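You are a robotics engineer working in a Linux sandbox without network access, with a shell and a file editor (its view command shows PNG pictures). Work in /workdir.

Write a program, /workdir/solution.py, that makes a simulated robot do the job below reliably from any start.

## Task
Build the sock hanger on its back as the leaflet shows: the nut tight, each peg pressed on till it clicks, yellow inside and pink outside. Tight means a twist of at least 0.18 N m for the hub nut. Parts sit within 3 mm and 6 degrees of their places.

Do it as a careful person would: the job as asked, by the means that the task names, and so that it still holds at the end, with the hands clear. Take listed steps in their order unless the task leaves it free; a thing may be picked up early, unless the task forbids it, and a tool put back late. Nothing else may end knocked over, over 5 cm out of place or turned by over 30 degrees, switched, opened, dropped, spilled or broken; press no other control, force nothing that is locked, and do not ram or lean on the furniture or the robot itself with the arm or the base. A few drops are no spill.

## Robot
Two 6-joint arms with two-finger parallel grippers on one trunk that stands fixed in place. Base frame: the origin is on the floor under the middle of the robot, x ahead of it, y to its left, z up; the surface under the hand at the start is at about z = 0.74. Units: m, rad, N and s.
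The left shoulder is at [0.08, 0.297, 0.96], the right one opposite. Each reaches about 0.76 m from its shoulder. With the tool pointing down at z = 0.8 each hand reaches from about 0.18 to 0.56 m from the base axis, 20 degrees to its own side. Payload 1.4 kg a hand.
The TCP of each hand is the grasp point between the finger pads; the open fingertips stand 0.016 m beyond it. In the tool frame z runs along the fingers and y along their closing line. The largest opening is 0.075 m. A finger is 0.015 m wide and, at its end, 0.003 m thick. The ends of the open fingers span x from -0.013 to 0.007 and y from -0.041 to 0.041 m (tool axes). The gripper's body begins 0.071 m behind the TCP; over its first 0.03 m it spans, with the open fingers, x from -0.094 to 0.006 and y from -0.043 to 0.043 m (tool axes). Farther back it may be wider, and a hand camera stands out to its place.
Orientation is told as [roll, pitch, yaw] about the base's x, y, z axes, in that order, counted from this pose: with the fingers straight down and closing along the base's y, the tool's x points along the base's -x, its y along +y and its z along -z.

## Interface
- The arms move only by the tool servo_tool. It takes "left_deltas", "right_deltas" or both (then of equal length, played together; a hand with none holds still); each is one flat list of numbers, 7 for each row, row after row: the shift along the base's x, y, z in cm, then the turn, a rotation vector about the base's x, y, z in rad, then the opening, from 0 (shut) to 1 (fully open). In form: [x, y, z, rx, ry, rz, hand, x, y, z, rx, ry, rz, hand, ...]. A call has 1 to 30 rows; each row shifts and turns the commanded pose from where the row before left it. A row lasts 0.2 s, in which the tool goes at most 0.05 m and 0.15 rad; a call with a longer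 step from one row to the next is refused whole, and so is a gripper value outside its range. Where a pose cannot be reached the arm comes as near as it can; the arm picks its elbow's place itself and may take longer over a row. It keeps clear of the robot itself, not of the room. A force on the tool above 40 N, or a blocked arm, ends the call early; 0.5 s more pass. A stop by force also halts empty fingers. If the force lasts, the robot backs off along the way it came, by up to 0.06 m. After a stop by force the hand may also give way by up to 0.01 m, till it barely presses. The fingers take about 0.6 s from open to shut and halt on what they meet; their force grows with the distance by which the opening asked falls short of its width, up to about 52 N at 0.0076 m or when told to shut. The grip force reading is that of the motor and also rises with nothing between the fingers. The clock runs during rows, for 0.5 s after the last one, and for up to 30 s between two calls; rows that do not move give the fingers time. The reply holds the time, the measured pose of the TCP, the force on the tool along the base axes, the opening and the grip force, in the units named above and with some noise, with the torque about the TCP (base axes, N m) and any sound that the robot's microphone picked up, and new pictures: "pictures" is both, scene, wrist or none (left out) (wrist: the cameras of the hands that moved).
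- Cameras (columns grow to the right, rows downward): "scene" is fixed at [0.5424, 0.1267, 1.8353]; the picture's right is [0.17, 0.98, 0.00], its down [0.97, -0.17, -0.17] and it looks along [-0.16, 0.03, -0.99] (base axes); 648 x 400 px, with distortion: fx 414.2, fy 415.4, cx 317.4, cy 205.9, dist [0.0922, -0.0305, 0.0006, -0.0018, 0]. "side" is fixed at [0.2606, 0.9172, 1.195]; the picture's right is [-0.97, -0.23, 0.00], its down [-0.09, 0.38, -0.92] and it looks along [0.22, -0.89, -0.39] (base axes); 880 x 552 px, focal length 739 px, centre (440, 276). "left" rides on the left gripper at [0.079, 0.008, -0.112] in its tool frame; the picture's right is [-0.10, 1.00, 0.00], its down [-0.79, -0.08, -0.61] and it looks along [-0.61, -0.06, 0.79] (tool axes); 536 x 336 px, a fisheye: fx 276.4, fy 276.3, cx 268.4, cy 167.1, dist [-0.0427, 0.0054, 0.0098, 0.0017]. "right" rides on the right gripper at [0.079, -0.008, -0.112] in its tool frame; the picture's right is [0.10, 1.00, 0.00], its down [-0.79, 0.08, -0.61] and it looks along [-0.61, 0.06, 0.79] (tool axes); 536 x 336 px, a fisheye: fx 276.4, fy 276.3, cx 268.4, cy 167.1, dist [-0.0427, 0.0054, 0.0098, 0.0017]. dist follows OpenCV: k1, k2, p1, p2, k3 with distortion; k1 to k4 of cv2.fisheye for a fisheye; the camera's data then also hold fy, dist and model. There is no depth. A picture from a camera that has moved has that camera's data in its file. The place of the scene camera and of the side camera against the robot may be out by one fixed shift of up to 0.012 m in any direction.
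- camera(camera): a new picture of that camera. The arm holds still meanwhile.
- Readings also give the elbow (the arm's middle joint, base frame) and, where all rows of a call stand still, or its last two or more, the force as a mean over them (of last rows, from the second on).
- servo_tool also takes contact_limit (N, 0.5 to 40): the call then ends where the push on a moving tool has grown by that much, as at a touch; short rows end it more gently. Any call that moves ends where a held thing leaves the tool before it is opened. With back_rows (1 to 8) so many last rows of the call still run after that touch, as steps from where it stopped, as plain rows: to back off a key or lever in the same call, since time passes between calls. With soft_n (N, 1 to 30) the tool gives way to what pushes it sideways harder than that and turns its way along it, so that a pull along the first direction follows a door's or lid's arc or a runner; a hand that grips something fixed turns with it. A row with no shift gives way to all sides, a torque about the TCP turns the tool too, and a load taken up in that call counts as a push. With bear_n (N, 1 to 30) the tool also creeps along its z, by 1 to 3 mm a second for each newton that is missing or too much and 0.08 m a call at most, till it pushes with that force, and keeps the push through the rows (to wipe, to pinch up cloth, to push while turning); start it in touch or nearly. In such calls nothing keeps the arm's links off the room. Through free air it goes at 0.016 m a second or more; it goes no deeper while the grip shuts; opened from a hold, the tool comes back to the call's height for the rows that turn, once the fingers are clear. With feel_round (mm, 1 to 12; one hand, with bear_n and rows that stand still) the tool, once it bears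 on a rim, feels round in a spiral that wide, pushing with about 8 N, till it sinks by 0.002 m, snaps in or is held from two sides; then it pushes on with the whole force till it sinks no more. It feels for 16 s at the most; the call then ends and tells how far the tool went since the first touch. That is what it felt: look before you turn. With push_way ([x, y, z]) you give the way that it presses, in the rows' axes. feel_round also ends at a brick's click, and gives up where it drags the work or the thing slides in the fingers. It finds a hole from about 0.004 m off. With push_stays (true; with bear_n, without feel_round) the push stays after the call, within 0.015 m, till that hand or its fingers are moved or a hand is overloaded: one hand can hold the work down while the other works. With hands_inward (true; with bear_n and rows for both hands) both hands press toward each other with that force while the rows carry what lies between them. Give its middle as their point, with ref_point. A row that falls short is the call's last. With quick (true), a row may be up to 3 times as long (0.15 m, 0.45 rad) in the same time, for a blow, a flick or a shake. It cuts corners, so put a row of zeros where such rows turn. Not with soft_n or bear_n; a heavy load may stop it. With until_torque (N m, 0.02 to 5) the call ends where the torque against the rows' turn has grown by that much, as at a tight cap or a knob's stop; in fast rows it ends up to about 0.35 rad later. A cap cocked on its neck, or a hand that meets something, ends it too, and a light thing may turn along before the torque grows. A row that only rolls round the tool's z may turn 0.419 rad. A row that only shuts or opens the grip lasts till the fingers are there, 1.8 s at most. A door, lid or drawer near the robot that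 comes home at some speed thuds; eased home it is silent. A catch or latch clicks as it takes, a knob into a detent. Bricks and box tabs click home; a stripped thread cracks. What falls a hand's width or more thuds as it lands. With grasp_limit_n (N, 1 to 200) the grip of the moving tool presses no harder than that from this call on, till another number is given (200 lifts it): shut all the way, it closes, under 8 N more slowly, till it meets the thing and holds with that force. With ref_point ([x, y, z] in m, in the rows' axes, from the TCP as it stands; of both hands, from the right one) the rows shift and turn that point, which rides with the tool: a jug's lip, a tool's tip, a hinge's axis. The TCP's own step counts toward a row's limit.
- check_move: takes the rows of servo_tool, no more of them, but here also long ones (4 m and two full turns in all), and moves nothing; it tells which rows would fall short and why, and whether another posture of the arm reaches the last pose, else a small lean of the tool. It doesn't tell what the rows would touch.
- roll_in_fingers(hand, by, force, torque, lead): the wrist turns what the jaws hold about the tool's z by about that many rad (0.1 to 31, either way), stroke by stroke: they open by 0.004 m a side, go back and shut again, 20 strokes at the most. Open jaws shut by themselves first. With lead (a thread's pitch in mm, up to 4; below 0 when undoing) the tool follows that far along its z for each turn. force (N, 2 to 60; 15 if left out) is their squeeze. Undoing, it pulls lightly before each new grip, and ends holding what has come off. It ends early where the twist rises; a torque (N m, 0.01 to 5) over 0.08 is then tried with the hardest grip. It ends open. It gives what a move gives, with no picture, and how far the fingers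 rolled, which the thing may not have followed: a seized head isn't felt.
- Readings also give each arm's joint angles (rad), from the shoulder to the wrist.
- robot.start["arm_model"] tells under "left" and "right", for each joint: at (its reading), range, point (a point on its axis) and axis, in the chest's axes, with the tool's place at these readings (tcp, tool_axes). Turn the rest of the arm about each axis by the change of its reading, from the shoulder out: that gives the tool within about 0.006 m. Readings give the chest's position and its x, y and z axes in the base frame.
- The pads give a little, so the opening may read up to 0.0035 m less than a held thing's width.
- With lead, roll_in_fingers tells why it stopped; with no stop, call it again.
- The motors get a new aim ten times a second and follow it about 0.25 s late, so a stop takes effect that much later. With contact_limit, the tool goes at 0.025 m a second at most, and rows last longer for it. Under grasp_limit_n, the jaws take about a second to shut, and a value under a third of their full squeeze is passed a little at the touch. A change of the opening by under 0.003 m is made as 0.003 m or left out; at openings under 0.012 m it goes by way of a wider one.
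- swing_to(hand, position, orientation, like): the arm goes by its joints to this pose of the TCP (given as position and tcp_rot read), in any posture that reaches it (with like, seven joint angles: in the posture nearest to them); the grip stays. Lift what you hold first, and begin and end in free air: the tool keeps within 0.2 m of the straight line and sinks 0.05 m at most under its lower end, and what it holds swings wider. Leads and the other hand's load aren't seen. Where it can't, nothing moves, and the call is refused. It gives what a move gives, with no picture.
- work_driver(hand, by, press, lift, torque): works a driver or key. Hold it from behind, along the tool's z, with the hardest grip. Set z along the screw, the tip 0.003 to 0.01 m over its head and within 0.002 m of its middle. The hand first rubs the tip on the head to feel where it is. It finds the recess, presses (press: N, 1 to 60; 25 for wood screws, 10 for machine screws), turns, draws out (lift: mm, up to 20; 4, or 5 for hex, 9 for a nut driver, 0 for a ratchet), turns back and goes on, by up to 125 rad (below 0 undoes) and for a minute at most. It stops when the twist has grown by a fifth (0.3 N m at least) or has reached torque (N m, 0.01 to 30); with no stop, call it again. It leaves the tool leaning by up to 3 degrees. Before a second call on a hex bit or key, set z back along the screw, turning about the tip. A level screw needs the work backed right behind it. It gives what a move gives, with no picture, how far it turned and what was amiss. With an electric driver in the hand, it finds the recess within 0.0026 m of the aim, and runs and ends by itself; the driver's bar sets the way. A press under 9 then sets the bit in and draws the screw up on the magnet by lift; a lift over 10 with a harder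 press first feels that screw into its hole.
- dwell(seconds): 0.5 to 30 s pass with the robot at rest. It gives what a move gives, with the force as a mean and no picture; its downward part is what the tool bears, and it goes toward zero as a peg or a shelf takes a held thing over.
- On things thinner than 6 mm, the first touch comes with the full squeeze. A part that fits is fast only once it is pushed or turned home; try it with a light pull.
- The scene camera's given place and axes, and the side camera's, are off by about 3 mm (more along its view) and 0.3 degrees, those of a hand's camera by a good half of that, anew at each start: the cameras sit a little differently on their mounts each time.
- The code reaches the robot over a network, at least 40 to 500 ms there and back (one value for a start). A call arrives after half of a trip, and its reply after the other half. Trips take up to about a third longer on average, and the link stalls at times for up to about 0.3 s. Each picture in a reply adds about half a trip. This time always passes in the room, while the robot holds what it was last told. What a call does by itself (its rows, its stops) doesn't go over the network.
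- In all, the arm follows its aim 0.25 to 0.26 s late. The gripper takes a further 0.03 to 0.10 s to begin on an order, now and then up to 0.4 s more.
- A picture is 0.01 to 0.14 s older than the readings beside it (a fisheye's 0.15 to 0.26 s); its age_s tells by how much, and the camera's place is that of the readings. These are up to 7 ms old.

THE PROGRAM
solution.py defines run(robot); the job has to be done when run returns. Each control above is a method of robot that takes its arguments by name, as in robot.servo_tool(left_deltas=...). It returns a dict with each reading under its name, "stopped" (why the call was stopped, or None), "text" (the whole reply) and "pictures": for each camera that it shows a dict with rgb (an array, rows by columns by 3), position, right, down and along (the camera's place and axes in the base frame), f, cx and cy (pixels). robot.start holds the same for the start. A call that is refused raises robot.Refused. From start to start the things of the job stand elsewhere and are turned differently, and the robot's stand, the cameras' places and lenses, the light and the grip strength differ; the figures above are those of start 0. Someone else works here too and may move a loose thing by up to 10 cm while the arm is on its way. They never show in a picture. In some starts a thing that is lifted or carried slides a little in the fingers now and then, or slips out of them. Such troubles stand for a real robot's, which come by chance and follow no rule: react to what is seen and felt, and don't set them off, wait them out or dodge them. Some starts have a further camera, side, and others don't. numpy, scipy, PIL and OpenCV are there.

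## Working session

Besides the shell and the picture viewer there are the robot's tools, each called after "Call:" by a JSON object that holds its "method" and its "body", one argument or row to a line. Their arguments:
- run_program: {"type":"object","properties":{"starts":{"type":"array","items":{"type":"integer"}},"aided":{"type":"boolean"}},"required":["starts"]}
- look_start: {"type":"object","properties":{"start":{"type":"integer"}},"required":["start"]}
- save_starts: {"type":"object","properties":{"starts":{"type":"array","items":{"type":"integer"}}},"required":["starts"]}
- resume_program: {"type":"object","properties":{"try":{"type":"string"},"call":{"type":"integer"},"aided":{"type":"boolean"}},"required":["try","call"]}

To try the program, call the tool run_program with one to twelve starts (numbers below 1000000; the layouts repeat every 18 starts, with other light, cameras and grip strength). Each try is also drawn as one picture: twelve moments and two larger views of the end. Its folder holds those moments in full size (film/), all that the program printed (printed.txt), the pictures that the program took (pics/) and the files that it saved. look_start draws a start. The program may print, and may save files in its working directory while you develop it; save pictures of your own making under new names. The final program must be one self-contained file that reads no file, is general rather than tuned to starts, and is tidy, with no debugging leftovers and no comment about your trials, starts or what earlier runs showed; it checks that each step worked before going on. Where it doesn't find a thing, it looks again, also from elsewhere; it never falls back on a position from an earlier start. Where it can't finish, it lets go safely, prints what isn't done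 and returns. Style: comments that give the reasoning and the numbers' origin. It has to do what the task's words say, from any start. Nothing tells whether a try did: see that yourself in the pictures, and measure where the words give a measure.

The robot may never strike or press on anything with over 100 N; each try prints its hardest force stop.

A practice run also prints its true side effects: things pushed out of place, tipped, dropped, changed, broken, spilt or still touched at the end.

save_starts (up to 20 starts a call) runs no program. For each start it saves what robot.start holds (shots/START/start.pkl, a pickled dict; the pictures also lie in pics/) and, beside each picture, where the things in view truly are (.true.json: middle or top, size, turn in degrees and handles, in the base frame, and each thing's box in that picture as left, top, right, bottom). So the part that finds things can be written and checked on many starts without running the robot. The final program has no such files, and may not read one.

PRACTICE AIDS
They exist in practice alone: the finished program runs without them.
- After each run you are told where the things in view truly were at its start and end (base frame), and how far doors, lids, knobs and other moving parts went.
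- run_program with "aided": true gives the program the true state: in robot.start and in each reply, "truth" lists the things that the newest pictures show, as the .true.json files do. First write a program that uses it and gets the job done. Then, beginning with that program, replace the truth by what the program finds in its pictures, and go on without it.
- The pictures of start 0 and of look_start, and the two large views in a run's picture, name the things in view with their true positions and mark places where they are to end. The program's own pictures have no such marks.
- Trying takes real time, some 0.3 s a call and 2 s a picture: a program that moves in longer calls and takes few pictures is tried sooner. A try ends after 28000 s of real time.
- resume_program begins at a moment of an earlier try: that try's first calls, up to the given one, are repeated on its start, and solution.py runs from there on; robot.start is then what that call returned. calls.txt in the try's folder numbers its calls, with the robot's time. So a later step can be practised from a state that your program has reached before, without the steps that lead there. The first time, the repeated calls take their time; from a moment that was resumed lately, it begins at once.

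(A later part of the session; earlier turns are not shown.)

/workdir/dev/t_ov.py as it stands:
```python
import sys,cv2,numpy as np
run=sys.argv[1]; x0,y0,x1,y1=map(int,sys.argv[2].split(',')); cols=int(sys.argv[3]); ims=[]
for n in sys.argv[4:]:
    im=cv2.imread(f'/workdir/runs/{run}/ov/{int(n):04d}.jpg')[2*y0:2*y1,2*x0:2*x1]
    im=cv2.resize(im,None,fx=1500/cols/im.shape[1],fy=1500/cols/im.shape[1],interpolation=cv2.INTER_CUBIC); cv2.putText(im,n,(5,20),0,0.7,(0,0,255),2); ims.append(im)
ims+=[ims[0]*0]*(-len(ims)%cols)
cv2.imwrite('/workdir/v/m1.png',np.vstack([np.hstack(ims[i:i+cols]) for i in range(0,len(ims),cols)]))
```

Call:
{"method": "run_program", "body": {
  "starts": [144,145,146,147,148,149,150,151,152,153,154,155]
}}

```text
start 144: the program ran to its end; ended at 1573 s after 910 calls; force stops 0; side effects: none; picture: runs/035_start144/film.png
truly, at the start (base frame, m): hanger hub middle [0.435, 0.118, 0.766], turned -95.0 degrees; hanger arm middle [0.343, 0.228, 0.759], turned 167.0 degrees; hanger arm middle [0.424, 0.275, 0.759], turned 0.0 degrees; hanger arm middle [0.402, -0.036, 0.759], turned 103.0 degrees; hanger arm middle [0.424, -0.125, 0.759], turned 0.0 degrees; hanger hook middle [0.556, -0.16, 0.755], turned 73.0 degrees; clamp disc middle [0.647, 0.386, 0.746], turned -11.0 degrees; hub nut middle [0.544, 0.386, 0.754], turned -84.0 degrees; yellow hanger peg middle [0.42, 0.385, 0.78], turned -90.0 degrees; yellow hanger peg middle [0.48, 0.445, 0.78], turned -90.0 degrees; yellow hanger peg middle [0.42, -0.185, 0.78], turned -90.0 degrees; yellow hanger peg middle [0.48, -0.245, 0.78], turned -90.0 degrees; pink hanger peg middle [0.48, 0.385, 0.78], turned -90.0 degrees; pink hanger peg middle [0.42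, 0.445, 0.78], turned -90.0 degrees; pink hanger peg middle [0.48, -0.185, 0.78], turned -90.0 degrees; pink hanger peg middle [0.42, -0.245, 0.78], turned -90.0 degrees
truly, at the end (base frame, m): hanger hub middle [0.448, 0.017, 0.767], turned 89.0 degrees; hanger arm middle [0.513, 0.08, 0.759], turned 44.0 degrees; hanger arm middle [0.383, -0.047, 0.759], turned -136.0 degrees; hanger arm middle [0.511, -0.049, 0.759], turned -46.0 degrees; hanger arm middle [0.384, 0.081, 0.759], turned 135.0 degrees; hanger hook middle [0.376, 0.017, 0.755], turned -180.0 degrees; clamp disc middle [0.448, 0.017, 0.769], turned 117.0 degrees; hub nut middle [0.448, 0.017, 0.783], turned -40.0 degrees; yellow hanger peg middle [0.514, -0.051, 0.797], turned 133.0 degrees; yellow hanger peg middle [0.38, -0.049, 0.797], turned 45.0 degrees; yellow hanger peg middle [0.516, 0.083, 0.797], turned 44.0 degrees; yellow hanger peg middle [0.381, 0.084, 0.797], turned 135.0 degrees; pink hanger peg middle [0.552, -0.092, 0.797], turned 134.0 degrees; pink hanger peg middle [0.556, 0.122, 0.797], turned 42.0 degrees; pink hanger peg middle [0.34, -0.089, 0.797], turned -136.0 degrees; pink hanger peg middle [0.342, 0.124, 0.797], turned 135.0 degrees
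Trying again, since the yellow peg does not go on.
The sock hanger is built.

start 145: the program ran to its end; ended at 1405 s after 815 calls; force stops 0; side effects: none; picture: runs/035_start145/film.png
truly, at the start (base frame, m): hanger hub middle [0.356, -0.074, 0.766], turned -155.0 degrees; hanger arm middle [0.424, 0.125, 0.759], turned 0.0 degrees; hanger arm middle [0.424, 0.075, 0.759], turned 0.0 degrees; hanger arm middle [0.374, -0.231, 0.759], turned -13.0 degrees; hanger arm middle [0.379, -0.289, 0.759], turned -176.0 degrees; hanger hook middle [0.543, -0.258, 0.755], turned -40.0 degrees; clamp disc middle [0.555, 0.115, 0.753], turned -90.0 degrees; hub nut middle [0.528, 0.308, 0.754], turned -123.0 degrees; yellow hanger peg middle [0.42, 0.185, 0.78], turned -90.0 degrees; yellow hanger peg middle [0.48, 0.245, 0.78], turned -90.0 degrees; yellow hanger peg middle [0.42, -0.385, 0.78], turned -90.0 degrees; yellow hanger peg middle [0.48, -0.445, 0.78], turned -90.0 degrees; pink hanger peg middle [0.48, 0.185, 0.78], turned -90.0 degrees; pink hanger peg middle [0.42, 0.245, 0.78], turned -90.0 degrees; pink hanger peg middle [0.48, -0.385, 0.78], turned -90.0 degrees; pink hanger peg middle [0.42, -0.445, 0.78], turned -90.0 degrees
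truly, at the end (base frame, m): hanger hub middle [0.446, -0.081, 0.767], turned -180.0 degrees; hanger arm middle [0.381, -0.146, 0.759], turned -135.0 degrees; hanger arm middle [0.381, -0.017, 0.759], turned 135.0 degrees; hanger arm middle [0.51, -0.146, 0.759], turned -45.0 degrees; hanger arm middle [0.51, -0.017, 0.759], turned 45.0 degrees; hanger hook middle [0.445, -0.154, 0.755], turned -91.0 degrees; clamp disc middle [0.446, -0.081, 0.769], turned 39.0 degrees; hub nut middle [0.446, -0.081, 0.783], turned 124.0 degrees; yellow hanger peg middle [0.513, -0.148, 0.796], turned 135.0 degrees; yellow hanger peg middle [0.379, -0.149, 0.797], turned 45.0 degrees; yellow hanger peg middle [0.512, -0.014, 0.797], turned 45.0 degrees; yellow hanger peg middle [0.379, -0.014, 0.796], turned 134.0 degrees; pink hanger peg middle [0.339, 0.026, 0.796], turned -45.0 degrees; pink hanger peg middle [0.339, -0.188, 0.797], turned 44.0 degrees; pink hanger peg middle [0.552, 0.026, 0.797], turned 45.0 degrees; pink hanger peg middle [0.553, -0.188, 0.797], turned -45.0 degrees
The sock hanger is built.

start 146: the program ran to its end; ended at 1326 s after 749 calls; force stops 0; side effects: none; picture: runs/035_start146/film.png
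truly, at the start (base frame, m): hanger hub middle [0.495, -0.012, 0.766], turned 165.0 degrees; hanger arm middle [0.354, 0.235, 0.759], turned 6.0 degrees; hanger arm middle [0.374, 0.175, 0.759], turned 0.0 degrees; hanger arm middle [0.341, -0.163, 0.759], turned -22.0 degrees; hanger arm middle [0.374, -0.225, 0.759], turned 0.0 degrees; hanger hook middle [0.576, -0.265, 0.752], turned -171.0 degrees; clamp disc middle [0.588, 0.273, 0.75], turned 152.0 degrees; hub nut middle [0.533, 0.365, 0.754], turned 95.0 degrees; yellow hanger peg middle [0.37, 0.285, 0.78], turned -90.0 degrees; yellow hanger peg middle [0.43, 0.345, 0.78], turned -90.0 degrees; yellow hanger peg middle [0.37, -0.285, 0.78], turned -90.0 degrees; yellow hanger peg middle [0.43, -0.345, 0.78], turned -90.0 degrees; pink hanger peg middle [0.43, 0.285, 0.78], turned -90.0 degrees; pink hanger peg middle [0.37, 0.345, 0.78], turned -90.0 degrees; pink hanger peg middle [0.43, -0.285, 0.78], turned -90.0 degrees; pink hanger peg middle [0.37, -0.345, 0.78], turned -90.0 degrees
truly, at the end (base frame, m): hanger hub middle [0.4, 0.014, 0.767], turned -178.0 degrees; hanger arm middle [0.337, -0.051, 0.759], turned -134.0 degrees; hanger arm middle [0.463, 0.08, 0.759], turned 46.0 degrees; hanger arm middle [0.333, 0.077, 0.759], turned 137.0 degrees; hanger arm middle [0.467, -0.048, 0.759], turned -43.0 degrees; hanger hook middle [0.402, -0.057, 0.755], turned -89.0 degrees; clamp disc middle [0.4, 0.014, 0.769], turned 20.0 degrees; hub nut middle [0.4, 0.014, 0.783], turned 117.0 degrees; yellow hanger peg middle [0.465, 0.083, 0.797], turned -134.0 degrees; yellow hanger peg middle [0.331, 0.079, 0.796], turned 136.0 degrees; yellow hanger peg middle [0.334, -0.054, 0.797], turned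 -133.0 degrees; yellow hanger peg middle [0.469, -0.05, 0.796], turned -43.0 degrees; pink hanger peg middle [0.504, 0.123, 0.797], turned -133.0 degrees; pink hanger peg middle [0.29, 0.118, 0.797], turned 136.0 degrees; pink hanger peg middle [0.51, -0.089, 0.796], turned -43.0 degrees; pink hanger peg middle [0.295, -0.094, 0.797], turned 46.0 degrees
The sock hanger is built.

start 147: the program ran to its end; ended at 1291 s after 739 calls; force stops 0; side effects: none; picture: runs/035_start147/film.png
truly, at the start (base frame, m): hanger hub middle [0.256, 0.032, 0.766], turned 57.0 degrees; hanger arm middle [0.324, 0.225, 0.759], turned 0.0 degrees; hanger arm middle [0.324, 0.175, 0.759], turned 0.0 degrees; hanger arm middle [0.286, -0.169, 0.759], turned 26.0 degrees; hanger arm middle [0.324, -0.225, 0.759], turned 0.0 degrees; hanger hook middle [0.438, -0.159, 0.755], turned 17.0 degrees; clamp disc middle [0.455, 0.215, 0.753], turned -90.0 degrees; hub nut middle [0.31, 0.427, 0.747], turned -176.0 degrees; yellow hanger peg middle [0.32, 0.285, 0.78], turned -90.0 degrees; yellow hanger peg middle [0.38, 0.345, 0.78], turned -90.0 degrees; yellow hanger peg middle [0.32, -0.285, 0.78], turned -90.0 degrees; yellow hanger peg middle [0.38, -0.345, 0.78], turned -90.0 degrees; pink hanger peg middle [0.38, 0.285, 0.78], turned -90.0 degrees; pink hanger peg middle [0.32, 0.345, 0.78], turned -90.0 degrees; pink hanger peg middle [0.38, -0.285, 0.78], turned -90.0 degrees; pink hanger peg middle [0.32, -0.345, 0.78], turned -90.0 degrees
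truly, at the end (base frame, m): hanger hub middle [0.355, 0.019, 0.767], turned -85.0 degrees; hanger arm middle [0.415, 0.088, 0.759], turned 49.0 degrees; hanger arm middle [0.295, -0.049, 0.759], turned -132.0 degrees; hanger arm middle [0.425, -0.04, 0.759], turned -40.0 degrees; hanger arm middle [0.286, 0.078, 0.759], turned 139.0 degrees; hanger hook middle [0.427, 0.025, 0.755], turned 4.0 degrees; clamp disc middle [0.356, 0.018, 0.769], turned -107.0 degrees; hub nut middle [0.355, 0.019, 0.783], turned 35.0 degrees; yellow hanger peg middle [0.417, 0.091, 0.797], turned -131.0 degrees; yellow hanger peg middle [0.284, 0.081, 0.797], turned 138.0 degrees; yellow hanger peg middle [0.428, -0.043, 0.797], turned -40.0 degrees; yellow hanger peg middle [0.293, -0.052, 0.796], turned 48.0 degrees; pink hanger peg middle [0.454, 0.133, 0.797], turned -131.0 degrees; pink hanger peg middle [0.241, 0.118, 0.797], turned 139.0 degrees; pink hanger peg middle [0.47, -0.079, 0.797], turned -41.0 degrees; pink hanger peg middle [0.255, -0.094, 0.797], turned 48.0 degrees
The sock hanger is built.

start 148: the program ran to its end; ended at 1729 s after 851 calls; force stops 0; side effects: none; picture: runs/035_start148/film.png
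truly, at the start (base frame, m): hanger hub middle [0.564, -0.06, 0.766], turned -119.0 degrees; hanger arm middle [0.356, 0.156, 0.746], turned -85.0 degrees; hanger arm middle [0.474, 0.175, 0.759], turned 0.0 degrees; hanger arm middle [0.453, -0.2, 0.759], turned 10.0 degrees; hanger arm middle [0.551, -0.147, 0.759], turned -1.0 degrees; hanger hook middle [0.605, -0.245, 0.755], turned -90.0 degrees; clamp disc middle [0.687, 0.292, 0.75], turned 166.0 degrees; hub nut middle [0.465, 0.417, 0.751], turned 29.0 degrees; yellow hanger peg middle [0.47, 0.285, 0.78], turned -90.0 degrees; yellow hanger peg middle [0.53, 0.345, 0.78], turned -90.0 degrees; yellow hanger peg middle [0.47, -0.285, 0.78], turned -90.0 degrees; yellow hanger peg middle [0.53, -0.345, 0.78], turned -90.0 degrees; pink hanger peg middle [0.53, 0.285, 0.78], turned -90.0 degrees; pink hanger peg middle [0.47, 0.345, 0.78], turned -90.0 degrees; pink hanger peg middle [0.53, -0.285, 0.78], turned -90.0 degrees; pink hanger peg middle [0.47, -0.345, 0.78], turned -90.0 degrees
truly, at the end (base frame, m): hanger hub middle [0.497, 0.098, 0.767], turned 2.0 degrees; hanger arm middle [0.431, 0.161, 0.759], turned 136.0 degrees; hanger arm middle [0.562, 0.034, 0.759], turned -45.0 degrees; hanger arm middle [0.434, 0.032, 0.759], turned -134.0 degrees; hanger arm middle [0.559, 0.164, 0.759], turned 47.0 degrees; hanger hook middle [0.496, 0.17, 0.755], turned 90.0 degrees; clamp disc middle [0.497, 0.098, 0.769], turned -176.0 degrees; hub nut middle [0.497, 0.098, 0.783], turned 42.0 degrees; yellow hanger peg middle [0.431, 0.029, 0.797], turned 46.0 degrees; yellow hanger peg middle [0.565, 0.032, 0.797], turned -43.0 degrees; yellow hanger peg middle [0.428, 0.163, 0.797], turned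 -44.0 degrees; yellow hanger peg middle [0.562, 0.167, 0.797], turned -132.0 degrees; pink hanger peg middle [0.388, 0.202, 0.797], turned -44.0 degrees; pink hanger peg middle [0.605, -0.008, 0.797], turned 136.0 degrees; pink hanger peg middle [0.392, -0.011, 0.797], turned 46.0 degrees; pink hanger peg middle [0.6, 0.208, 0.797], turned -133.0 degrees
The sock hanger is built.

start 149: the program ran to its end; ended at 1880 s after 945 calls; force stops 0; side effects: none; picture: runs/035_start149/film.png
truly, at the start (base frame, m): hanger hub middle [0.531, 0.088, 0.766], turned -89.0 degrees; hanger arm middle [0.389, 0.063, 0.759], turned -85.0 degrees; hanger arm middle [0.474, 0.175, 0.759], turned 0.0 degrees; hanger arm middle [0.549, -0.15, 0.759], turned 10.0 degrees; hanger arm middle [0.382, -0.197, 0.759], turned -86.0 degrees; hanger hook middle [0.605, -0.245, 0.755], turned -90.0 degrees; clamp disc middle [0.6, 0.204, 0.753], turned 5.0 degrees; hub nut middle [0.574, 0.372, 0.754], turned 72.0 degrees; yellow hanger peg middle [0.47, 0.285, 0.78], turned -90.0 degrees; yellow hanger peg middle [0.53, 0.345, 0.78], turned -90.0 degrees; yellow hanger peg middle [0.47, -0.285, 0.78], turned -90.0 degrees; yellow hanger peg middle [0.53, -0.345, 0.78], turned -90.0 degrees; pink hanger peg middle [0.53, 0.285, 0.78], turned -90.0 degrees; pink hanger peg middle [0.47, 0.345, 0.78], turned -90.0 degrees; pink hanger peg middle [0.53, -0.285, 0.78], turned -90.0 degrees; pink hanger peg middle [0.47, -0.345, 0.78], turned -90.0 degrees
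truly, at the end (base frame, m): hanger hub middle [0.498, 0.1, 0.767], turned 90.0 degrees; hanger arm middle [0.562, 0.164, 0.759], turned 45.0 degrees; hanger arm middle [0.433, 0.164, 0.759], turned 135.0 degrees; hanger arm middle [0.563, 0.036, 0.759], turned -45.0 degrees; hanger arm middle [0.434, 0.035, 0.759], turned -135.0 degrees; hanger hook middle [0.426, 0.1, 0.755], turned 179.0 degrees; clamp disc middle [0.498, 0.1, 0.769], turned 99.0 degrees; hub nut middle [0.498, 0.1, 0.783], turned 104.0 degrees; yellow hanger peg middle [0.565, 0.033, 0.797], turned 135.0 degrees; yellow hanger peg middle [0.431, 0.033, 0.797], turned 46.0 degrees; yellow hanger peg middle [0.565, 0.167, 0.797], turned -135.0 degrees; yellow hanger peg middle [0.431, 0.167, 0.796], turned -45.0 degrees; pink hanger peg middle [0.391, 0.206, 0.797], turned 135.0 degrees; pink hanger peg middle [0.604, 0.207, 0.797], turned -135.0 degrees; pink hanger peg middle [0.392, -0.007, 0.797], turned -135.0 degrees; pink hanger peg middle [0.605, -0.006, 0.796], turned 135.0 degrees
The sock hanger is built.

start 150: the program ran to its end; ended at 1404 s after 754 calls; force stops 0; side effects: none; picture: runs/035_start150/film.png
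truly, at the start (base frame, m): hanger hub middle [0.459, -0.022, 0.766], turned 50.0 degrees; hanger arm middle [0.334, 0.277, 0.759], turned 21.0 degrees; hanger arm middle [0.374, 0.225, 0.759], turned 0.0 degrees; hanger arm middle [0.305, -0.144, 0.759], turned 172.0 degrees; hanger arm middle [0.286, 0.14, 0.759], turned 165.0 degrees; hanger hook middle [0.505, -0.195, 0.755], turned -90.0 degrees; clamp disc middle [0.505, 0.265, 0.753], turned -90.0 degrees; hub nut middle [0.539, 0.421, 0.754], turned 176.0 degrees; yellow hanger peg middle [0.37, 0.335, 0.78], turned -90.0 degrees; yellow hanger peg middle [0.43, 0.395, 0.78], turned -90.0 degrees; yellow hanger peg middle [0.37, -0.235, 0.78], turned -90.0 degrees; yellow hanger peg middle [0.43, -0.295, 0.78], turned -90.0 degrees; pink hanger peg middle [0.43, 0.335, 0.78], turned -90.0 degrees; pink hanger peg middle [0.37, 0.395, 0.78], turned -90.0 degrees; pink hanger peg middle [0.43, -0.235, 0.78], turned -90.0 degrees; pink hanger peg middle [0.37, -0.295, 0.78], turned -90.0 degrees
truly, at the end (base frame, m): hanger hub middle [0.387, -0.032, 0.767], turned -4.0 degrees; hanger arm middle [0.457, 0.027, 0.759], turned 40.0 degrees; hanger arm middle [0.317, -0.089, 0.759], turned -141.0 degrees; hanger arm middle [0.446, -0.101, 0.759], turned -50.0 degrees; hanger arm middle [0.328, 0.038, 0.759], turned 130.0 degrees; hanger hook middle [0.391, 0.04, 0.755], turned 88.0 degrees; clamp disc middle [0.387, -0.032, 0.769], turned -137.0 degrees; hub nut middle [0.387, -0.032, 0.783], turned -147.0 degrees; yellow hanger peg middle [0.326, 0.041, 0.796], turned 129.0 degrees; yellow hanger peg middle [0.46, 0.03, 0.797], turned -140.0 degrees; yellow hanger peg middle [0.314, -0.092, 0.797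], turned -141.0 degrees; yellow hanger peg middle [0.449, -0.104, 0.796], turned -49.0 degrees; pink hanger peg middle [0.502, 0.066, 0.797], turned -139.0 degrees; pink hanger peg middle [0.29, 0.084, 0.797], turned 130.0 degrees; pink hanger peg middle [0.27, -0.127, 0.797], turned -141.0 degrees; pink hanger peg middle [0.485, -0.147, 0.796], turned -50.0 degrees
The sock hanger is built.

start 151: the program ran to its end; ended at 1420 s after 845 calls; force stops 0; side effects: none; picture: runs/035_start151/film.png
truly, at the start (base frame, m): hanger hub middle [0.541, -0.127, 0.766], turned 98.0 degrees; hanger arm middle [0.361, 0.134, 0.759], turned -171.0 degrees; hanger arm middle [0.424, 0.075, 0.759], turned 0.0 degrees; hanger arm middle [0.335, -0.117, 0.759], turned 96.0 degrees; hanger arm middle [0.424, -0.325, 0.759], turned 0.0 degrees; hanger hook middle [0.555, -0.345, 0.755], turned -90.0 degrees; clamp disc middle [0.555, 0.115, 0.753], turned -90.0 degrees; hub nut middle [0.549, 0.193, 0.754], turned 135.0 degrees; yellow hanger peg middle [0.42, 0.185, 0.78], turned -90.0 degrees; yellow hanger peg middle [0.48, 0.245, 0.78], turned -90.0 degrees; yellow hanger peg middle [0.42, -0.385, 0.78], turned -90.0 degrees; yellow hanger peg middle [0.48, -0.445, 0.78], turned -90.0 degrees; pink hanger peg middle [0.48, 0.185, 0.78], turned -90.0 degrees; pink hanger peg middle [0.42, 0.245, 0.78], turned -90.0 degrees; pink hanger peg middle [0.48, -0.385, 0.78], turned -90.0 degrees; pink hanger peg middle [0.42, -0.445, 0.78], turned -90.0 degrees
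truly, at the end (base frame, m): hanger hub middle [0.446, -0.137, 0.767], turned -90.0 degrees; hanger arm middle [0.51, -0.073, 0.759], turned 45.0 degrees; hanger arm middle [0.382, -0.202, 0.759], turned -135.0 degrees; hanger arm middle [0.51, -0.202, 0.759], turned -45.0 degrees; hanger arm middle [0.382, -0.073, 0.759], turned 135.0 degrees; hanger hook middle [0.518, -0.139, 0.755], turned -2.0 degrees; clamp disc middle [0.446, -0.138, 0.769], turned 75.0 degrees; hub nut middle [0.446, -0.137, 0.783], turned -149.0 degrees; yellow hanger peg middle [0.513, -0.205, 0.796], turned 134.0 degrees; yellow hanger peg middle [0.379, -0.205, 0.797], turned 45.0 degrees; yellow hanger peg middle [0.513, -0.071, 0.797], turned 46.0 degrees; yellow hanger peg middle [0.379, -0.071, 0.796], turned 134.0 degrees; pink hanger peg middle [0.339, -0.031, 0.796], turned -45.0 degrees; pink hanger peg middle [0.34, -0.244, 0.797], turned 45.0 degrees; pink hanger peg middle [0.553, -0.031, 0.797], turned 45.0 degrees; pink hanger peg middle [0.552, -0.245, 0.796], turned -44.0 degrees
The sock hanger is built.

start 152: the program ran to its end; ended at 1489 s after 855 calls; force stops 0; side effects: none; picture: runs/035_start152/film.png
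truly, at the start (base frame, m): hanger hub middle [0.469, -0.157, 0.766], turned -92.0 degrees; hanger arm middle [0.347, 0.087, 0.759], turned -176.0 degrees; hanger arm middle [0.424, 0.125, 0.759], turned 0.0 degrees; hanger arm middle [0.424, -0.225, 0.759], turned 0.0 degrees; hanger arm middle [0.339, -0.117, 0.759], turned -86.0 degrees; hanger hook middle [0.555, -0.295, 0.755], turned -90.0 degrees; clamp disc middle [0.555, 0.165, 0.753], turned -90.0 degrees; hub nut middle [0.443, 0.367, 0.75], turned -17.0 degrees; yellow hanger peg middle [0.42, 0.235, 0.78], turned -90.0 degrees; yellow hanger peg middle [0.48, 0.295, 0.78], turned -90.0 degrees; yellow hanger peg middle [0.42, -0.335, 0.78], turned -90.0 degrees; yellow hanger peg middle [0.48, -0.395, 0.78], turned -90.0 degrees; pink hanger peg middle [0.48, 0.235, 0.78], turned -90.0 degrees; pink hanger peg middle [0.42, 0.295, 0.78], turned -90.0 degrees; pink hanger peg middle [0.48, -0.335, 0.78], turned -90.0 degrees; pink hanger peg middle [0.42, -0.395, 0.78], turned -90.0 degrees
truly, at the end (base frame, m): hanger hub middle [0.446, -0.069, 0.767], turned 89.0 degrees; hanger arm middle [0.511, -0.005, 0.759], turned 44.0 degrees; hanger arm middle [0.381, -0.133, 0.759], turned -136.0 degrees; hanger arm middle [0.382, -0.004, 0.759], turned 135.0 degrees; hanger arm middle [0.509, -0.134, 0.759], turned -46.0 degrees; hanger hook middle [0.375, -0.069, 0.755], turned 180.0 degrees; clamp disc middle [0.446, -0.069, 0.769], turned 49.0 degrees; hub nut middle [0.446, -0.069, 0.783], turned 79.0 degrees; yellow hanger peg middle [0.512, -0.137, 0.797], turned 134.0 degrees; yellow hanger peg middle [0.378, -0.135, 0.797], turned 44.0 degrees; yellow hanger peg middle [0.514, -0.003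, 0.797], turned 45.0 degrees; yellow hanger peg middle [0.379, -0.001, 0.796], turned 135.0 degrees; pink hanger peg middle [0.339, 0.038, 0.797], turned -45.0 degrees; pink hanger peg middle [0.338, -0.174, 0.797], turned 45.0 degrees; pink hanger peg middle [0.554, 0.036, 0.797], turned 44.0 degrees; pink hanger peg middle [0.551, -0.177, 0.797], turned -46.0 degrees
The sock hanger is built.

start 153: the program ran to its end; ended at 2102 s after 1004 calls; force stops 0; side effects: none; picture: runs/035_start153/film.png
truly, at the start (base frame, m): hanger hub middle [0.429, 0.088, 0.766], turned 2.0 degrees; hanger arm middle [0.225, -0.01, 0.759], turned -123.0 degrees; hanger arm middle [0.324, 0.175, 0.759], turned 0.0 degrees; hanger arm middle [0.271, -0.166, 0.759], turned -5.0 degrees; hanger arm middle [0.307, -0.246, 0.759], turned -178.0 degrees; hanger hook middle [0.455, -0.245, 0.755], turned -90.0 degrees; clamp disc middle [0.452, 0.239, 0.753], turned -178.0 degrees; hub nut middle [0.261, 0.303, 0.754], turned -2.0 degrees; yellow hanger peg middle [0.32, 0.285, 0.78], turned -90.0 degrees; yellow hanger peg middle [0.38, 0.345, 0.78], turned -90.0 degrees; yellow hanger peg middle [0.32, -0.285, 0.78], turned -90.0 degrees; yellow hanger peg middle [0.38, -0.345, 0.78], turned -90.0 degrees; pink hanger peg middle [0.38, 0.285, 0.78], turned -90.0 degrees; pink hanger peg middle [0.32, 0.345, 0.78], turned -90.0 degrees; pink hanger peg middle [0.38, -0.285, 0.78], turned -90.0 degrees; pink hanger peg middle [0.32, -0.345, 0.78], turned -90.0 degrees
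truly, at the end (base frame, m): hanger hub middle [0.377, -0.029, 0.767], turned 13.0 degrees; hanger arm middle [0.454, -0.076, 0.759], turned -32.0 degrees; hanger arm middle [0.327, -0.105, 0.759], turned -124.0 degrees; hanger arm middle [0.299, 0.019, 0.759], turned 149.0 degrees; hanger arm middle [0.424, 0.049, 0.759], turned 59.0 degrees; hanger hook middle [0.36, 0.042, 0.755], turned 103.0 degrees; clamp disc middle [0.377, -0.029, 0.769], turned 144.0 degrees; hub nut middle [0.377, -0.029, 0.783], turned 0.0 degrees; yellow hanger peg middle [0.426, 0.052, 0.797], turned -122.0 degrees; yellow hanger peg middle [0.295, 0.021, 0.796], turned 148.0 degrees; yellow hanger peg middle [0.457, -0.078, 0.796], turned -32.0 degrees; yellow hanger peg middle [0.325, -0.108, 0.797], turned -123.0 degrees; pink hanger peg middle [0.456, 0.1, 0.797], turned 58.0 degrees; pink hanger peg middle [0.247, 0.05, 0.797], turned 148.0 degrees; pink hanger peg middle [0.505, -0.108, 0.796], turned -34.0 degrees; pink hanger peg middle [0.294, -0.155, 0.797], turned 57.0 degrees
Trying again, since the red nut slipped out.
Trying again, since the yellow peg slipped out.
Trying again, since the pink peg does not go on.
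The sock hanger is built.

start 154: the program ran to its end; ended at 1479 s after 754 calls; force stops 0; side effects: none; picture: runs/035_start154/film.png
truly, at the start (base frame, m): hanger hub middle [0.308, 0.081, 0.766], turned -13.0 degrees; hanger arm middle [0.374, 0.275, 0.759], turned 0.0 degrees; hanger arm middle [0.374, 0.225, 0.759], turned 0.0 degrees; hanger arm middle [0.298, -0.105, 0.759], turned -172.0 degrees; hanger arm middle [0.454, -0.097, 0.759], turned 31.0 degrees; hanger hook middle [0.532, -0.213, 0.755], turned -175.0 degrees; clamp disc middle [0.505, 0.265, 0.753], turned -90.0 degrees; hub nut middle [0.47, 0.466, 0.751], turned -120.0 degrees; yellow hanger peg middle [0.37, 0.335, 0.78], turned -90.0 degrees; yellow hanger peg middle [0.43, 0.395, 0.78], turned -90.0 degrees; yellow hanger peg middle [0.37, -0.235, 0.78], turned -90.0 degrees; yellow hanger peg middle [0.43, -0.295, 0.78], turned -90.0 degrees; pink hanger peg middle [0.43, 0.335, 0.78], turned -90.0 degrees; pink hanger peg middle [0.37, 0.395, 0.78], turned -90.0 degrees; pink hanger peg middle [0.43, -0.235, 0.78], turned -90.0 degrees; pink hanger peg middle [0.37, -0.295, 0.78], turned -90.0 degrees
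truly, at the end (base frame, m): hanger hub middle [0.396, 0.049, 0.767], turned 0.0 degrees; hanger arm middle [0.46, -0.016, 0.759], turned -46.0 degrees; hanger arm middle [0.332, -0.015, 0.759], turned -136.0 degrees; hanger arm middle [0.332, 0.115, 0.759], turned 134.0 degrees; hanger arm middle [0.461, 0.114, 0.759], turned 45.0 degrees; hanger hook middle [0.397, 0.121, 0.755], turned 89.0 degrees; clamp disc middle [0.396, 0.049, 0.769], turned 137.0 degrees; hub nut middle [0.396, 0.049, 0.783], turned -114.0 degrees; yellow hanger peg middle [0.463, -0.018, 0.796], turned 135.0 degrees; yellow hanger peg middle [0.464, 0.116, 0.797], turned 45.0 degrees; yellow hanger peg middle [0.33, 0.117, 0.797], turned 134.0 degrees; yellow hanger peg middle [0.329, -0.017, 0.797], turned -136.0 degrees; pink hanger peg middle [0.502, -0.058, 0.796], turned 134.0 degrees; pink hanger peg middle [0.503, 0.156, 0.797], turned 44.0 degrees; pink hanger peg middle [0.289, -0.056, 0.797], turned -136.0 degrees; pink hanger peg middle [0.291, 0.157, 0.797], turned 134.0 degrees
The sock hanger is built.

start 155: the program ran to its end; ended at 1593 s after 918 calls; force stops 0; side effects: none; picture: runs/035_start155/film.png
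truly, at the start (base frame, m): hanger hub middle [0.441, 0.055, 0.766], turned 122.0 degrees; hanger arm middle [0.274, 0.105, 0.759], turned -128.0 degrees; hanger arm middle [0.374, 0.225, 0.759], turned 0.0 degrees; hanger arm middle [0.282, -0.195, 0.759], turned -50.0 degrees; hanger arm middle [0.282, -0.023, 0.759], turned 140.0 degrees; hanger hook middle [0.508, -0.143, 0.755], turned -88.0 degrees; clamp disc middle [0.505, 0.265, 0.753], turned -90.0 degrees; hub nut middle [0.309, 0.374, 0.754], turned 102.0 degrees; yellow hanger peg middle [0.37, 0.335, 0.78], turned -90.0 degrees; yellow hanger peg middle [0.43, 0.395, 0.78], turned -90.0 degrees; yellow hanger peg middle [0.37, -0.235, 0.78], turned -90.0 degrees; yellow hanger peg middle [0.43, -0.295, 0.78], turned -90.0 degrees; pink hanger peg middle [0.43, 0.335, 0.78], turned -90.0 degrees; pink hanger peg middle [0.37, 0.395, 0.78], turned -90.0 degrees; pink hanger peg middle [0.43, -0.235, 0.78], turned -90.0 degrees; pink hanger peg middle [0.37, -0.295, 0.78], turned -90.0 degrees
truly, at the end (base frame, m): hanger hub middle [0.417, -0.033, 0.767], turned 91.0 degrees; hanger arm middle [0.482, -0.096, 0.759], turned -44.0 degrees; hanger arm middle [0.352, 0.031, 0.759], turned 135.0 degrees; hanger arm middle [0.354, -0.098, 0.759], turned -134.0 degrees; hanger arm middle [0.48, 0.033, 0.759], turned 46.0 degrees; hanger hook middle [0.345, -0.035, 0.755], turned -178.0 degrees; clamp disc middle [0.417, -0.033, 0.769], turned 130.0 degrees; hub nut middle [0.417, -0.033, 0.783], turned -1.0 degrees; yellow hanger peg middle [0.483, 0.036, 0.797], turned 46.0 degrees; yellow hanger peg middle [0.485, -0.099, 0.796], turned 137.0 degrees; yellow hanger peg middle [0.349, 0.034,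 0.796], turned 135.0 degrees; yellow hanger peg middle [0.351, -0.101, 0.797], turned -134.0 degrees; pink hanger peg middle [0.525, -0.138, 0.797], turned 137.0 degrees; pink hanger peg middle [0.522, 0.076, 0.797], turned 46.0 degrees; pink hanger peg middle [0.312, -0.141, 0.797], turned -134.0 degrees; pink hanger peg middle [0.309, 0.073, 0.797], turned 135.0 degrees
The sock hanger is built.
```

```bash
cd /workdir/runs; for d in 035_start144 035_start153; do n=$(grep -n "does not go on" $d/trace.txt | head -1 | cut -d: -f1); echo $d; sed -n "$((n-52)),$((n+14))p" $d/trace.txt | grep -v " see " | cut -c1-200 | sed 's/err None.*//'; done
```

```text
035_start144
[480 t904] straighten teal hook 2.7 -> 0.2
[491 t933] stroke left 3.5 lean 9 False 2.8855044328437227 z 0.0 None [-0.8, 0.6, -0.3, 1.2, -0.1]
[499 t948] stroke left 3.5 lean 9 False 0.18766362735044173 z 0.2 None [-1.0, -0.1, -0.0, 0.6, 0.3]
[499 t948] look_at [0.46 0.01 0.77] 0.26
[503 t953] look_at [0.46 0.01 0.77] 0.26
[505 t957] take yellow peg left cost 0.3 at [421.05 382.98 747.09] yaw 88 tilt 0 lean 9 w 11 to [385.68  70.97 762.82] yaw -42 tilt 0
[515 t976]     inhand [ 5.74  0.16 53.93] 
[518 t980] REGAIN [457.05   7.33 746.84] yaw 4 tilt 0 -> [447.04  14.96 747.  ] yaw 4 tilt 0
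[518 t980]     inhand [ 5.93 -0.15 53.84] 
[520 t985] PRESS peg 6 [ 0.07  4.81 10.83]  -> [0.26 4.57 8.31] rot [-0.26  0.1  -0.33] depth -1.5 f 7.1 {}
[520 t985]    gauge [-0.58 -0.01  1.28] left -0.0
[524 t989]     inhand [ 5.35 -0.17 54.96] 
[526 t993] PRESS peg 6 [ 0.23  0.24 12.3 ]  -> [-0.06  0.31  6.91] rot [ 0.09 -0.17 -0.09] depth -0.0 f 6.7 {}
[526 t993]    gauge [-0.01 -0.    0.02] left -0.0
[529 t996] REGAIN [453.05   9.51 747.01] yaw 3 tilt 0 -> [444.11  15.27 747.  ] yaw 3 tilt 0
[529 t996]     inhand [ 5.51 -0.11 54.55] 
[532 t1001] PRESS peg 6 [ 0.3  -0.45 11.78]  -> [-0.5   0.01 -1.04] rot [-0.13  0.01 -0.03] depth 8.3 f 4.4 {}
[535 t1004]     inhand [ 5.6  -0.14 54.48] 
[538 t1009] PRESS peg 6 [ 1.   -0.07 11.99]  -> [ 0.19  0.82 -1.44] rot [0.05 0.01 0.43] depth 8.6 f 4.9 {}
[541 t1012] REGAIN [449.97  12.69 747.04] yaw 3 tilt 0 -> [442.88  18.24 747.  ] yaw 3 tilt 0
[541 t1012]     inhand [ 5.65 -0.11 54.35] 
[545 t1018] PRESS peg 6 [-1.02  0.05 11.9 ]  -> [-0.45  0.29 -1.41] rot [-0.05 -0.06 -0.03] depth 8.6 f 4.6 {}
[548 t1021]     inhand [ 5.7  -0.12 54.3 ] 
[551 t1025] PRESS peg 6 [-0.4   1.22 11.58]  -> [ 0.03  1.6  -1.33] rot [ 0.02  0.14 -0.08] depth 8.4 f 5.3 {}
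[554 t1028]     inhand [ 5.7  -0.1  54.28] 
[558 t1034] PRESS peg 6 [-0.31 -1.02 10.91]  -> [-0.98 -0.9  -1.17] rot [ 0.    0.04 -0.15] depth 8.3 f 5.1 {}
[561 t1037]     inhand [ 5.76 -0.11 54.25] 
[563 t1041] PRESS peg 6 [ 2.41  0.08 12.74]  -> [1.74 0.28 7.27] rot [ 0.11 -0.03  0.04] depth -0.4 f 6.7 {}
[563 t1041]    gauge [-0.14 -0.    0.32] left -0.0
[566 t1044] REGAIN [451.05  10.84 747.05] yaw 3 tilt 0 -> [442.28  16.3  747.  ] yaw 3 tilt 0
[566 t1044]     inhand [ 5.79 -0.09 54.22] 
[568 t1048] PRESS peg 6 [-2.54  0.11 12.39]  -> [-2.27  0.36 -0.55] rot [ 0.03 -0.05 -0.27] depth 7.9 f 4.0 {}
[571 t1051]     inhand [ 5.8  -0.09 54.26] 
[571 t1051] MISHAP the yellow peg does not go on
[572 t1053] put_down yellow peg [368.41 203.95 747.  ] yaw 47 tilt 0
[578 t1066] look_at [0.45 0.01 0.77] 0.3
[580 t1070] take yellow peg left cost 0.3 at [366.82 203.64 747.01] yaw 50 tilt 0 lean 9 w 14 to [380.08  74.93 762.96] yaw 138 tilt 0
[590 t1086]     inhand [ 6.25 -1.33 55.09] 
[593 t1090]     inhand [ 6.36 -1.41 55.05] 
[595 t1094] PRESS peg 6 [ 4.05  0.2  10.48]  -> [ 4.35 -0.59 -1.72] rot [ 0.06 -0.09  0.02] depth 8.9 f 4.9 {}
[598 t1097]     inhand [ 6.42 -1.43 55.1 ] 
035_start153
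[804 t1739]     inhand [ 6.15  0.46 54.15] 
[807 t1745] PRESS peg 6 [ 0.18  0.05 11.64]  -> [ 0.58 -0.1   5.25] rot [ 0.36 -0.17 -0.03] depth 1.9 f 4.8 {}
[808 t1748] PRESS peg 19 [ 0.58 -0.1   5.25]  -> [ 0.46 -0.16 -2.05] rot [ 0.36 -0.17 -0.04] depth 7.5 f 16.2 {'heard': 'snap'}
[813 t1756] take pink peg left cost 0.4 at [390.35 290.39 747.16] yaw 89 tilt 0 lean 9 w 14 to [466.28 105.79 762.8 ] yaw 58 tilt 0
[823 t1775]     inhand [ 9.84  1.94 66.87] 
[826 t1780]     inhand [ 9.76  2.24 67.02] 
[828 t1785] PRESS peg 6 [ 4.42 -0.32 10.88]  -> [ 4.65 -0.07 10.19] rot [-0.34 -0.24  0.15] depth -3.4 f 7.2 {}
[828 t1785]    gauge [-1.42 -0.01  3.56] left -0.0
[831 t1789]     inhand [ 6.7   2.21 73.27] 
[837 t1798] PRESS peg 6 [ 0.04 -0.54 11.93]  -> [0.15 0.63 4.08] rot [ 0.13 -0.07 -0.  ] depth 2.9 f 5.9 {}
[838 t1801] PRESS peg 19 [0.15 0.63 4.08]  -> [-0.13  1.42  2.01] rot [ 0.07 -0.06 -0.  ] depth 3.2 f 18.2 {}
[839 t1805] PRESS peg 26 [-0.13  1.42  2.01]  -> [-0.29  2.72  0.39] rot [ 0.25 -0.07 -0.06] depth 3.7 f 25.4 {}
[844 t1811]     inhand [ 6.9   1.87 73.29] 
[846 t1816] PRESS peg 6 [-0.25 -0.25 12.86]  -> [-0.37  0.1   3.81] rot [-0.1   0.22  0.25] depth 3.2 f 5.9 {}
[847 t1819] PRESS peg 19 [-0.37  0.1   3.81]  -> [-0.34  0.8   1.86] rot [-0.1   0.22  0.25] depth 3.3 f 18.0 {}
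[848 t1823] PRESS peg 26 [-0.34  0.8   1.86]  -> [-0.51  1.72  0.27] rot [-0.1   0.22  0.25] depth 3.9 f 25.0 {}
[853 t1829]     inhand [ 6.52  1.46 72.37] 
[857 t1836] PRESS peg 6 [-0.1  -1.45 11.25]  -> [ 0.16 -1.28  2.25] rot [ 0.08 -0.13 -0.07] depth 4.8 f 5.4 {}
[860 t1840]     inhand [ 6.87  1.4  72.2 ] 
[868 t1851] PRESS peg 6 [-0.1   1.04 12.04]  -> [0.01 1.02 4.68] rot [-0.08  0.02  0.13] depth 2.4 f 5.7 {}
[869 t1855] PRESS peg 19 [0.01 1.02 4.68]  -> [-0.11  1.62  2.76] rot [-0.2   0.03  0.13] depth 2.4 f 18.1 {}
[870 t1858] PRESS peg 26 [-0.11  1.62  2.76]  -> [-0.02  4.02  0.43] rot [0.08 0.02 0.24] depth 3.7 f 25.1 {}
[876 t1866]     inhand [ 7.03  1.1  72.1 ] 
[879 t1872] PRESS peg 6 [ 0.78  0.19 11.11]  -> [1.77 0.55 4.58] rot [ 0.28  0.03 -0.05] depth 2.5 f 5.4 {}
[880 t1875] PRESS peg 19 [1.77 0.55 4.58]  -> [1.01 1.26 2.95] rot [ 0.16 -0.07 -0.04] depth 2.2 f 18.3 {}
[881 t1878] PRESS peg 26 [1.01 1.26 2.95]  -> [1.19 3.44 0.42] rot [ 0.45  0.03 -0.05] depth 3.7 f 25.2 {}
[886 t1885]     inhand [ 6.68  0.71 72.13] 
[890 t1892] PRESS peg 6 [-1.11 -0.37 11.78]  -> [-0.6  -0.8   2.45] rot [-0.18 -0.22  0.06] depth 4.8 f 4.7 {}
[893 t1896]     inhand [ 6.68  0.71 72.1 ] 
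[896 t1901] PRESS peg 6 [ 0.04 -2.23 11.94]  -> [ 0.11 -1.87  4.9 ] rot [-0.09  0.02 -0.24] depth 2.1 f 6.0 {}
[897 t1905] PRESS peg 19 [ 0.11 -1.87  4.9 ]  -> [ 0.06 -1.07  2.97] rot [-0.21  0.08 -0.25] depth 2.2 f 18.3 {}
[898 t1908] PRESS peg 26 [ 0.06 -1.07  2.97]  -> [-0.44  1.37  0.42] rot [ 0.08  0.13 -0.25] depth 3.7 f 25.2 {}
[903 t1914]     inhand [ 6.69  0.86 71.7 ] 
[905 t1919] PRESS peg 6 [ 0.36  2.26 12.12]  -> [0.01 2.51 5.26] rot [-0.11  0.2   0.2 ] depth 1.8 f 5.3 {}
[906 t1922] PRESS peg 19 [0.01 2.51 5.26]  -> [0.03 3.16 3.23] rot [-0.23  0.21  0.26] depth 1.9 f 18.4 {}
[907 t1926] PRESS peg 26 [0.03 3.16 3.23]  -> [0.01 4.82 1.2 ] rot [0.   0.2  0.32] depth 2.9 f 25.2 {}
[914 t1934]     inhand [ 6.84  0.87 72.14] 
[914 t1934] MISHAP the pink peg does not go on
[915 t1937] put_down pink peg [459.86 212.86 747.  ] yaw 93 tilt 0
[921 t1950] look_at [ 0.39 -0.02  0.77] 0.3
[923 t1955] take pink peg left cost 0.5 at [462.14 211.7  747.01] yaw 92 tilt 0 lean 9 w 11 to [466.55 105.5  763.08] yaw -122 tilt 0
[935 t1980]     inhand [ 4.82 -0.14 53.84] 
[938 t1984]     inhand [ 4.82 -0.1  53.75] 
[941 t1990] PRESS peg 6 [-0.04 -4.74  9.87]  -> [-0.39 -4.28  7.91] rot [-0.01 -0.18  0.26] depth -1.0 f 6.3 {}
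[941 t1990]    gauge [-0.36 -0.01  0.79] left -0.0
```

View /workdir/runs/035_start153/film.png

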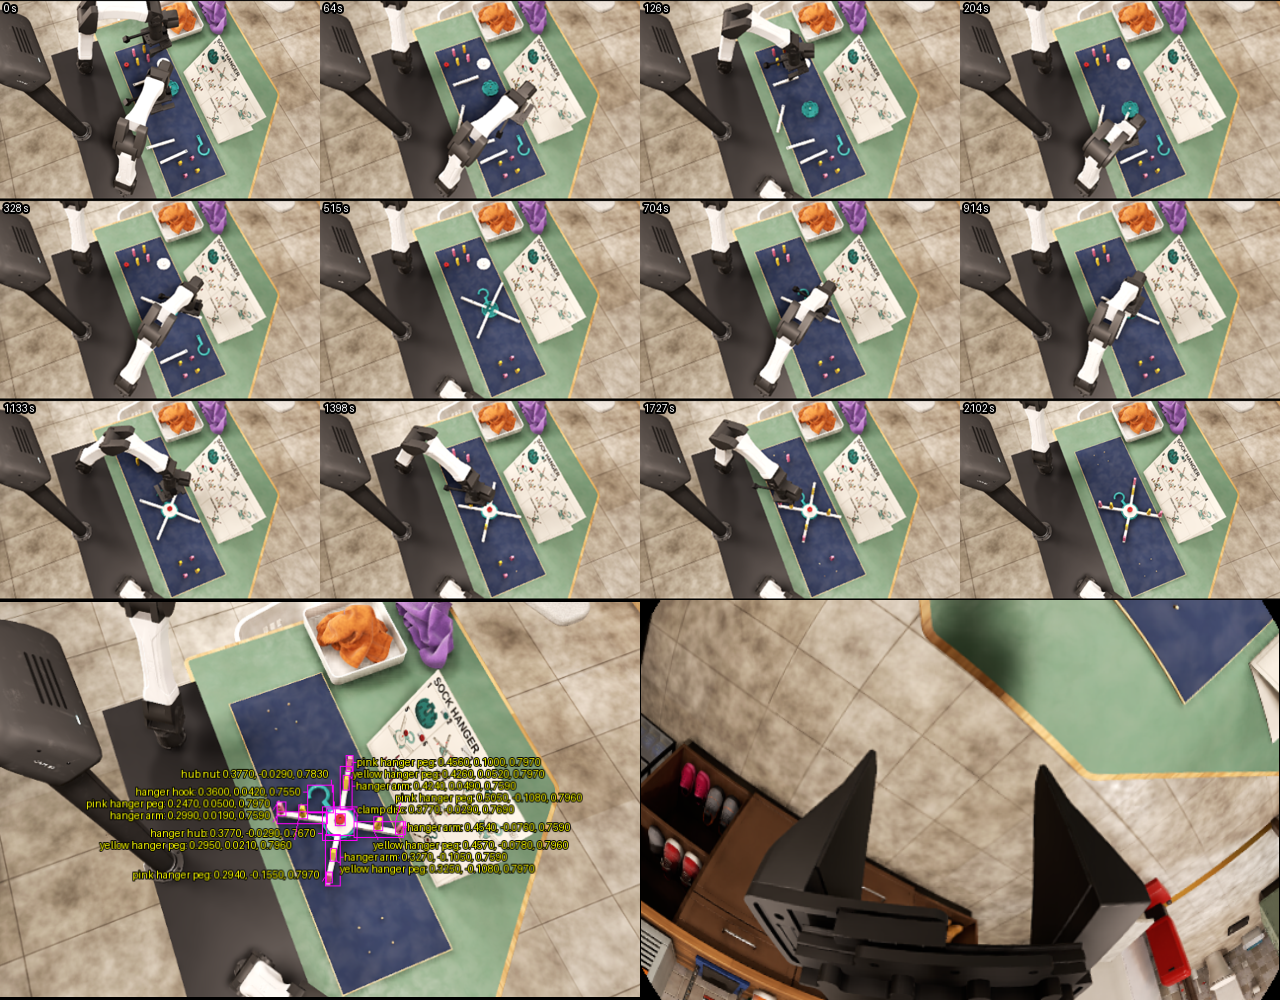

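```bash
cd /workdir/dev; python t_ov.py 035_start144 120,0,420,230 3 515 518 524 529 535 541 548 561 593; grep -h "^\[\(515\|518\|524\|529\|535\|541\|548\|561\|593\) " ../runs/035_start144/trace.txt | grep see | cut -c1-260; cd ../runs; echo; for d in 03[125]_*; do awk -v d=$d '/take /{k=$5; z=0} /inhand/{gsub(/[][]/," "); z=$6} /PRESS peg (19|26)/{ if (z>60) print d, $1, "z", z, $5, $NF}' $d/trace.txt; done | head -50
```

```text
[515 t976]   see left 0.8s ypeg*:0.6/0.79 thub:0.6/0.79 wdisc:0.8/0.58 warm:0.8/0.89 warm:0.8/0.73 thook:0.8/0.73 warm:0.2/0.53 rnut:0.4/0.56 ypeg:1.0/0.80 ppeg:0.7/0.94 ppeg:0.6/0.85 ypeg:0.5/0.90 warm:0.3/0.57 missing 16 []
[518 t980]   see left 0.8s ypeg*:0.5/0.90 warm:0.5/0.46 thub:0.3/0.16 wdisc:0.2/0.15 warm:0.8/0.63 warm:0.7/0.56 thook:0.3/0.88 warm:0.1/0.42 rnut:0.3/0.46 ypeg:0.4/0.93 missing 16 []
[524 t989]   see left 0.9s ypeg*:0.5/0.90 warm:0.4/0.65 thub:0.2/0.58 warm:0.8/0.70 warm:0.7/0.63 thook:0.2/0.87 warm:0.2/0.51 rnut:0.2/0.71 ypeg:0.3/0.84 missing 16 []
[529 t996]   see left 0.9s ypeg*:0.5/0.89 warm:0.5/0.45 thub:0.3/0.06 wdisc:0.1/0.13 warm:0.8/0.33 warm:0.8/0.32 thook:0.2/0.88 warm:0.2/0.35 rnut:0.2/0.14 ypeg:0.3/0.87 missing 16 []
[535 t1004]   see left 0.4s ypeg*:0.5/0.92 warm:0.5/0.55 thub:0.2/0.21 warm:0.8/0.63 warm:0.6/0.52 thook:0.2/0.87 warm:0.1/0.40 rnut:0.3/0.43 ypeg:0.3/0.88 missing 16 []
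[541 t1012]   see left 0.8s ypeg*:0.5/0.91 warm:0.4/0.55 thub:0.3/0.15 wdisc:0.1/0.14 warm:0.8/0.37 warm:0.7/0.56 thook:0.2/0.88 rnut:0.2/0.12 ypeg:0.3/0.91 missing 16 []
[548 t1021]   see left 0.4s ypeg*:0.5/0.92 warm:0.5/0.49 thub:0.2/0.12 wdisc:0.1/0.10 warm:0.8/0.61 warm:0.7/0.51 thook:0.2/0.87 rnut:0.3/0.39 ypeg:0.3/0.90 missing 16 []
[561 t1037]   see left 0.3s ypeg*:0.5/0.91 warm:0.5/0.77 thub:0.2/0.33 wdisc:0.1/0.17 warm:0.8/0.80 warm:0.7/0.68 thook:0.3/0.89 rnut:0.4/0.56 ypeg:0.3/0.79 missing 16 []
[593 t1090]   see left 0.6s ypeg*:0.5/0.73 warm:0.8/0.53 thub:0.7/0.66 wdisc:0.9/0.28 warm:0.6/0.67 thook:0.8/0.77 warm:0.8/0.62 rnut:1.0/0.78 warm:0.3/0.60 missing 16 []

031_start108 [613 z 61.85 19 'snap'}
031_start108 [730 z 60.66 19 'snap'}
031_start121 [720 z 66.81 19 'snap'}
032_start128 [671 z 77.65 19 'snap'}
035_start147 [679 z 64.02 19 'snap'}
035_start153 [838 z 73.27 19 {}
035_start153 [839 z 73.27 26 {}
035_start153 [847 z 73.29 19 {}
035_start153 [848 z 73.29 26 {}
035_start153 [869 z 72.2 19 {}
035_start153 [870 z 72.2 26 {}
035_start153 [880 z 72.1 19 {}
035_start153 [881 z 72.1 26 {}
035_start153 [897 z 72.1 19 {}
035_start153 [898 z 72.1 26 {}
035_start153 [906 z 71.7 19 {}
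035_start153 [907 z 71.7 26 {}
035_start155 [905 z 61.18 19 'snap'}
```

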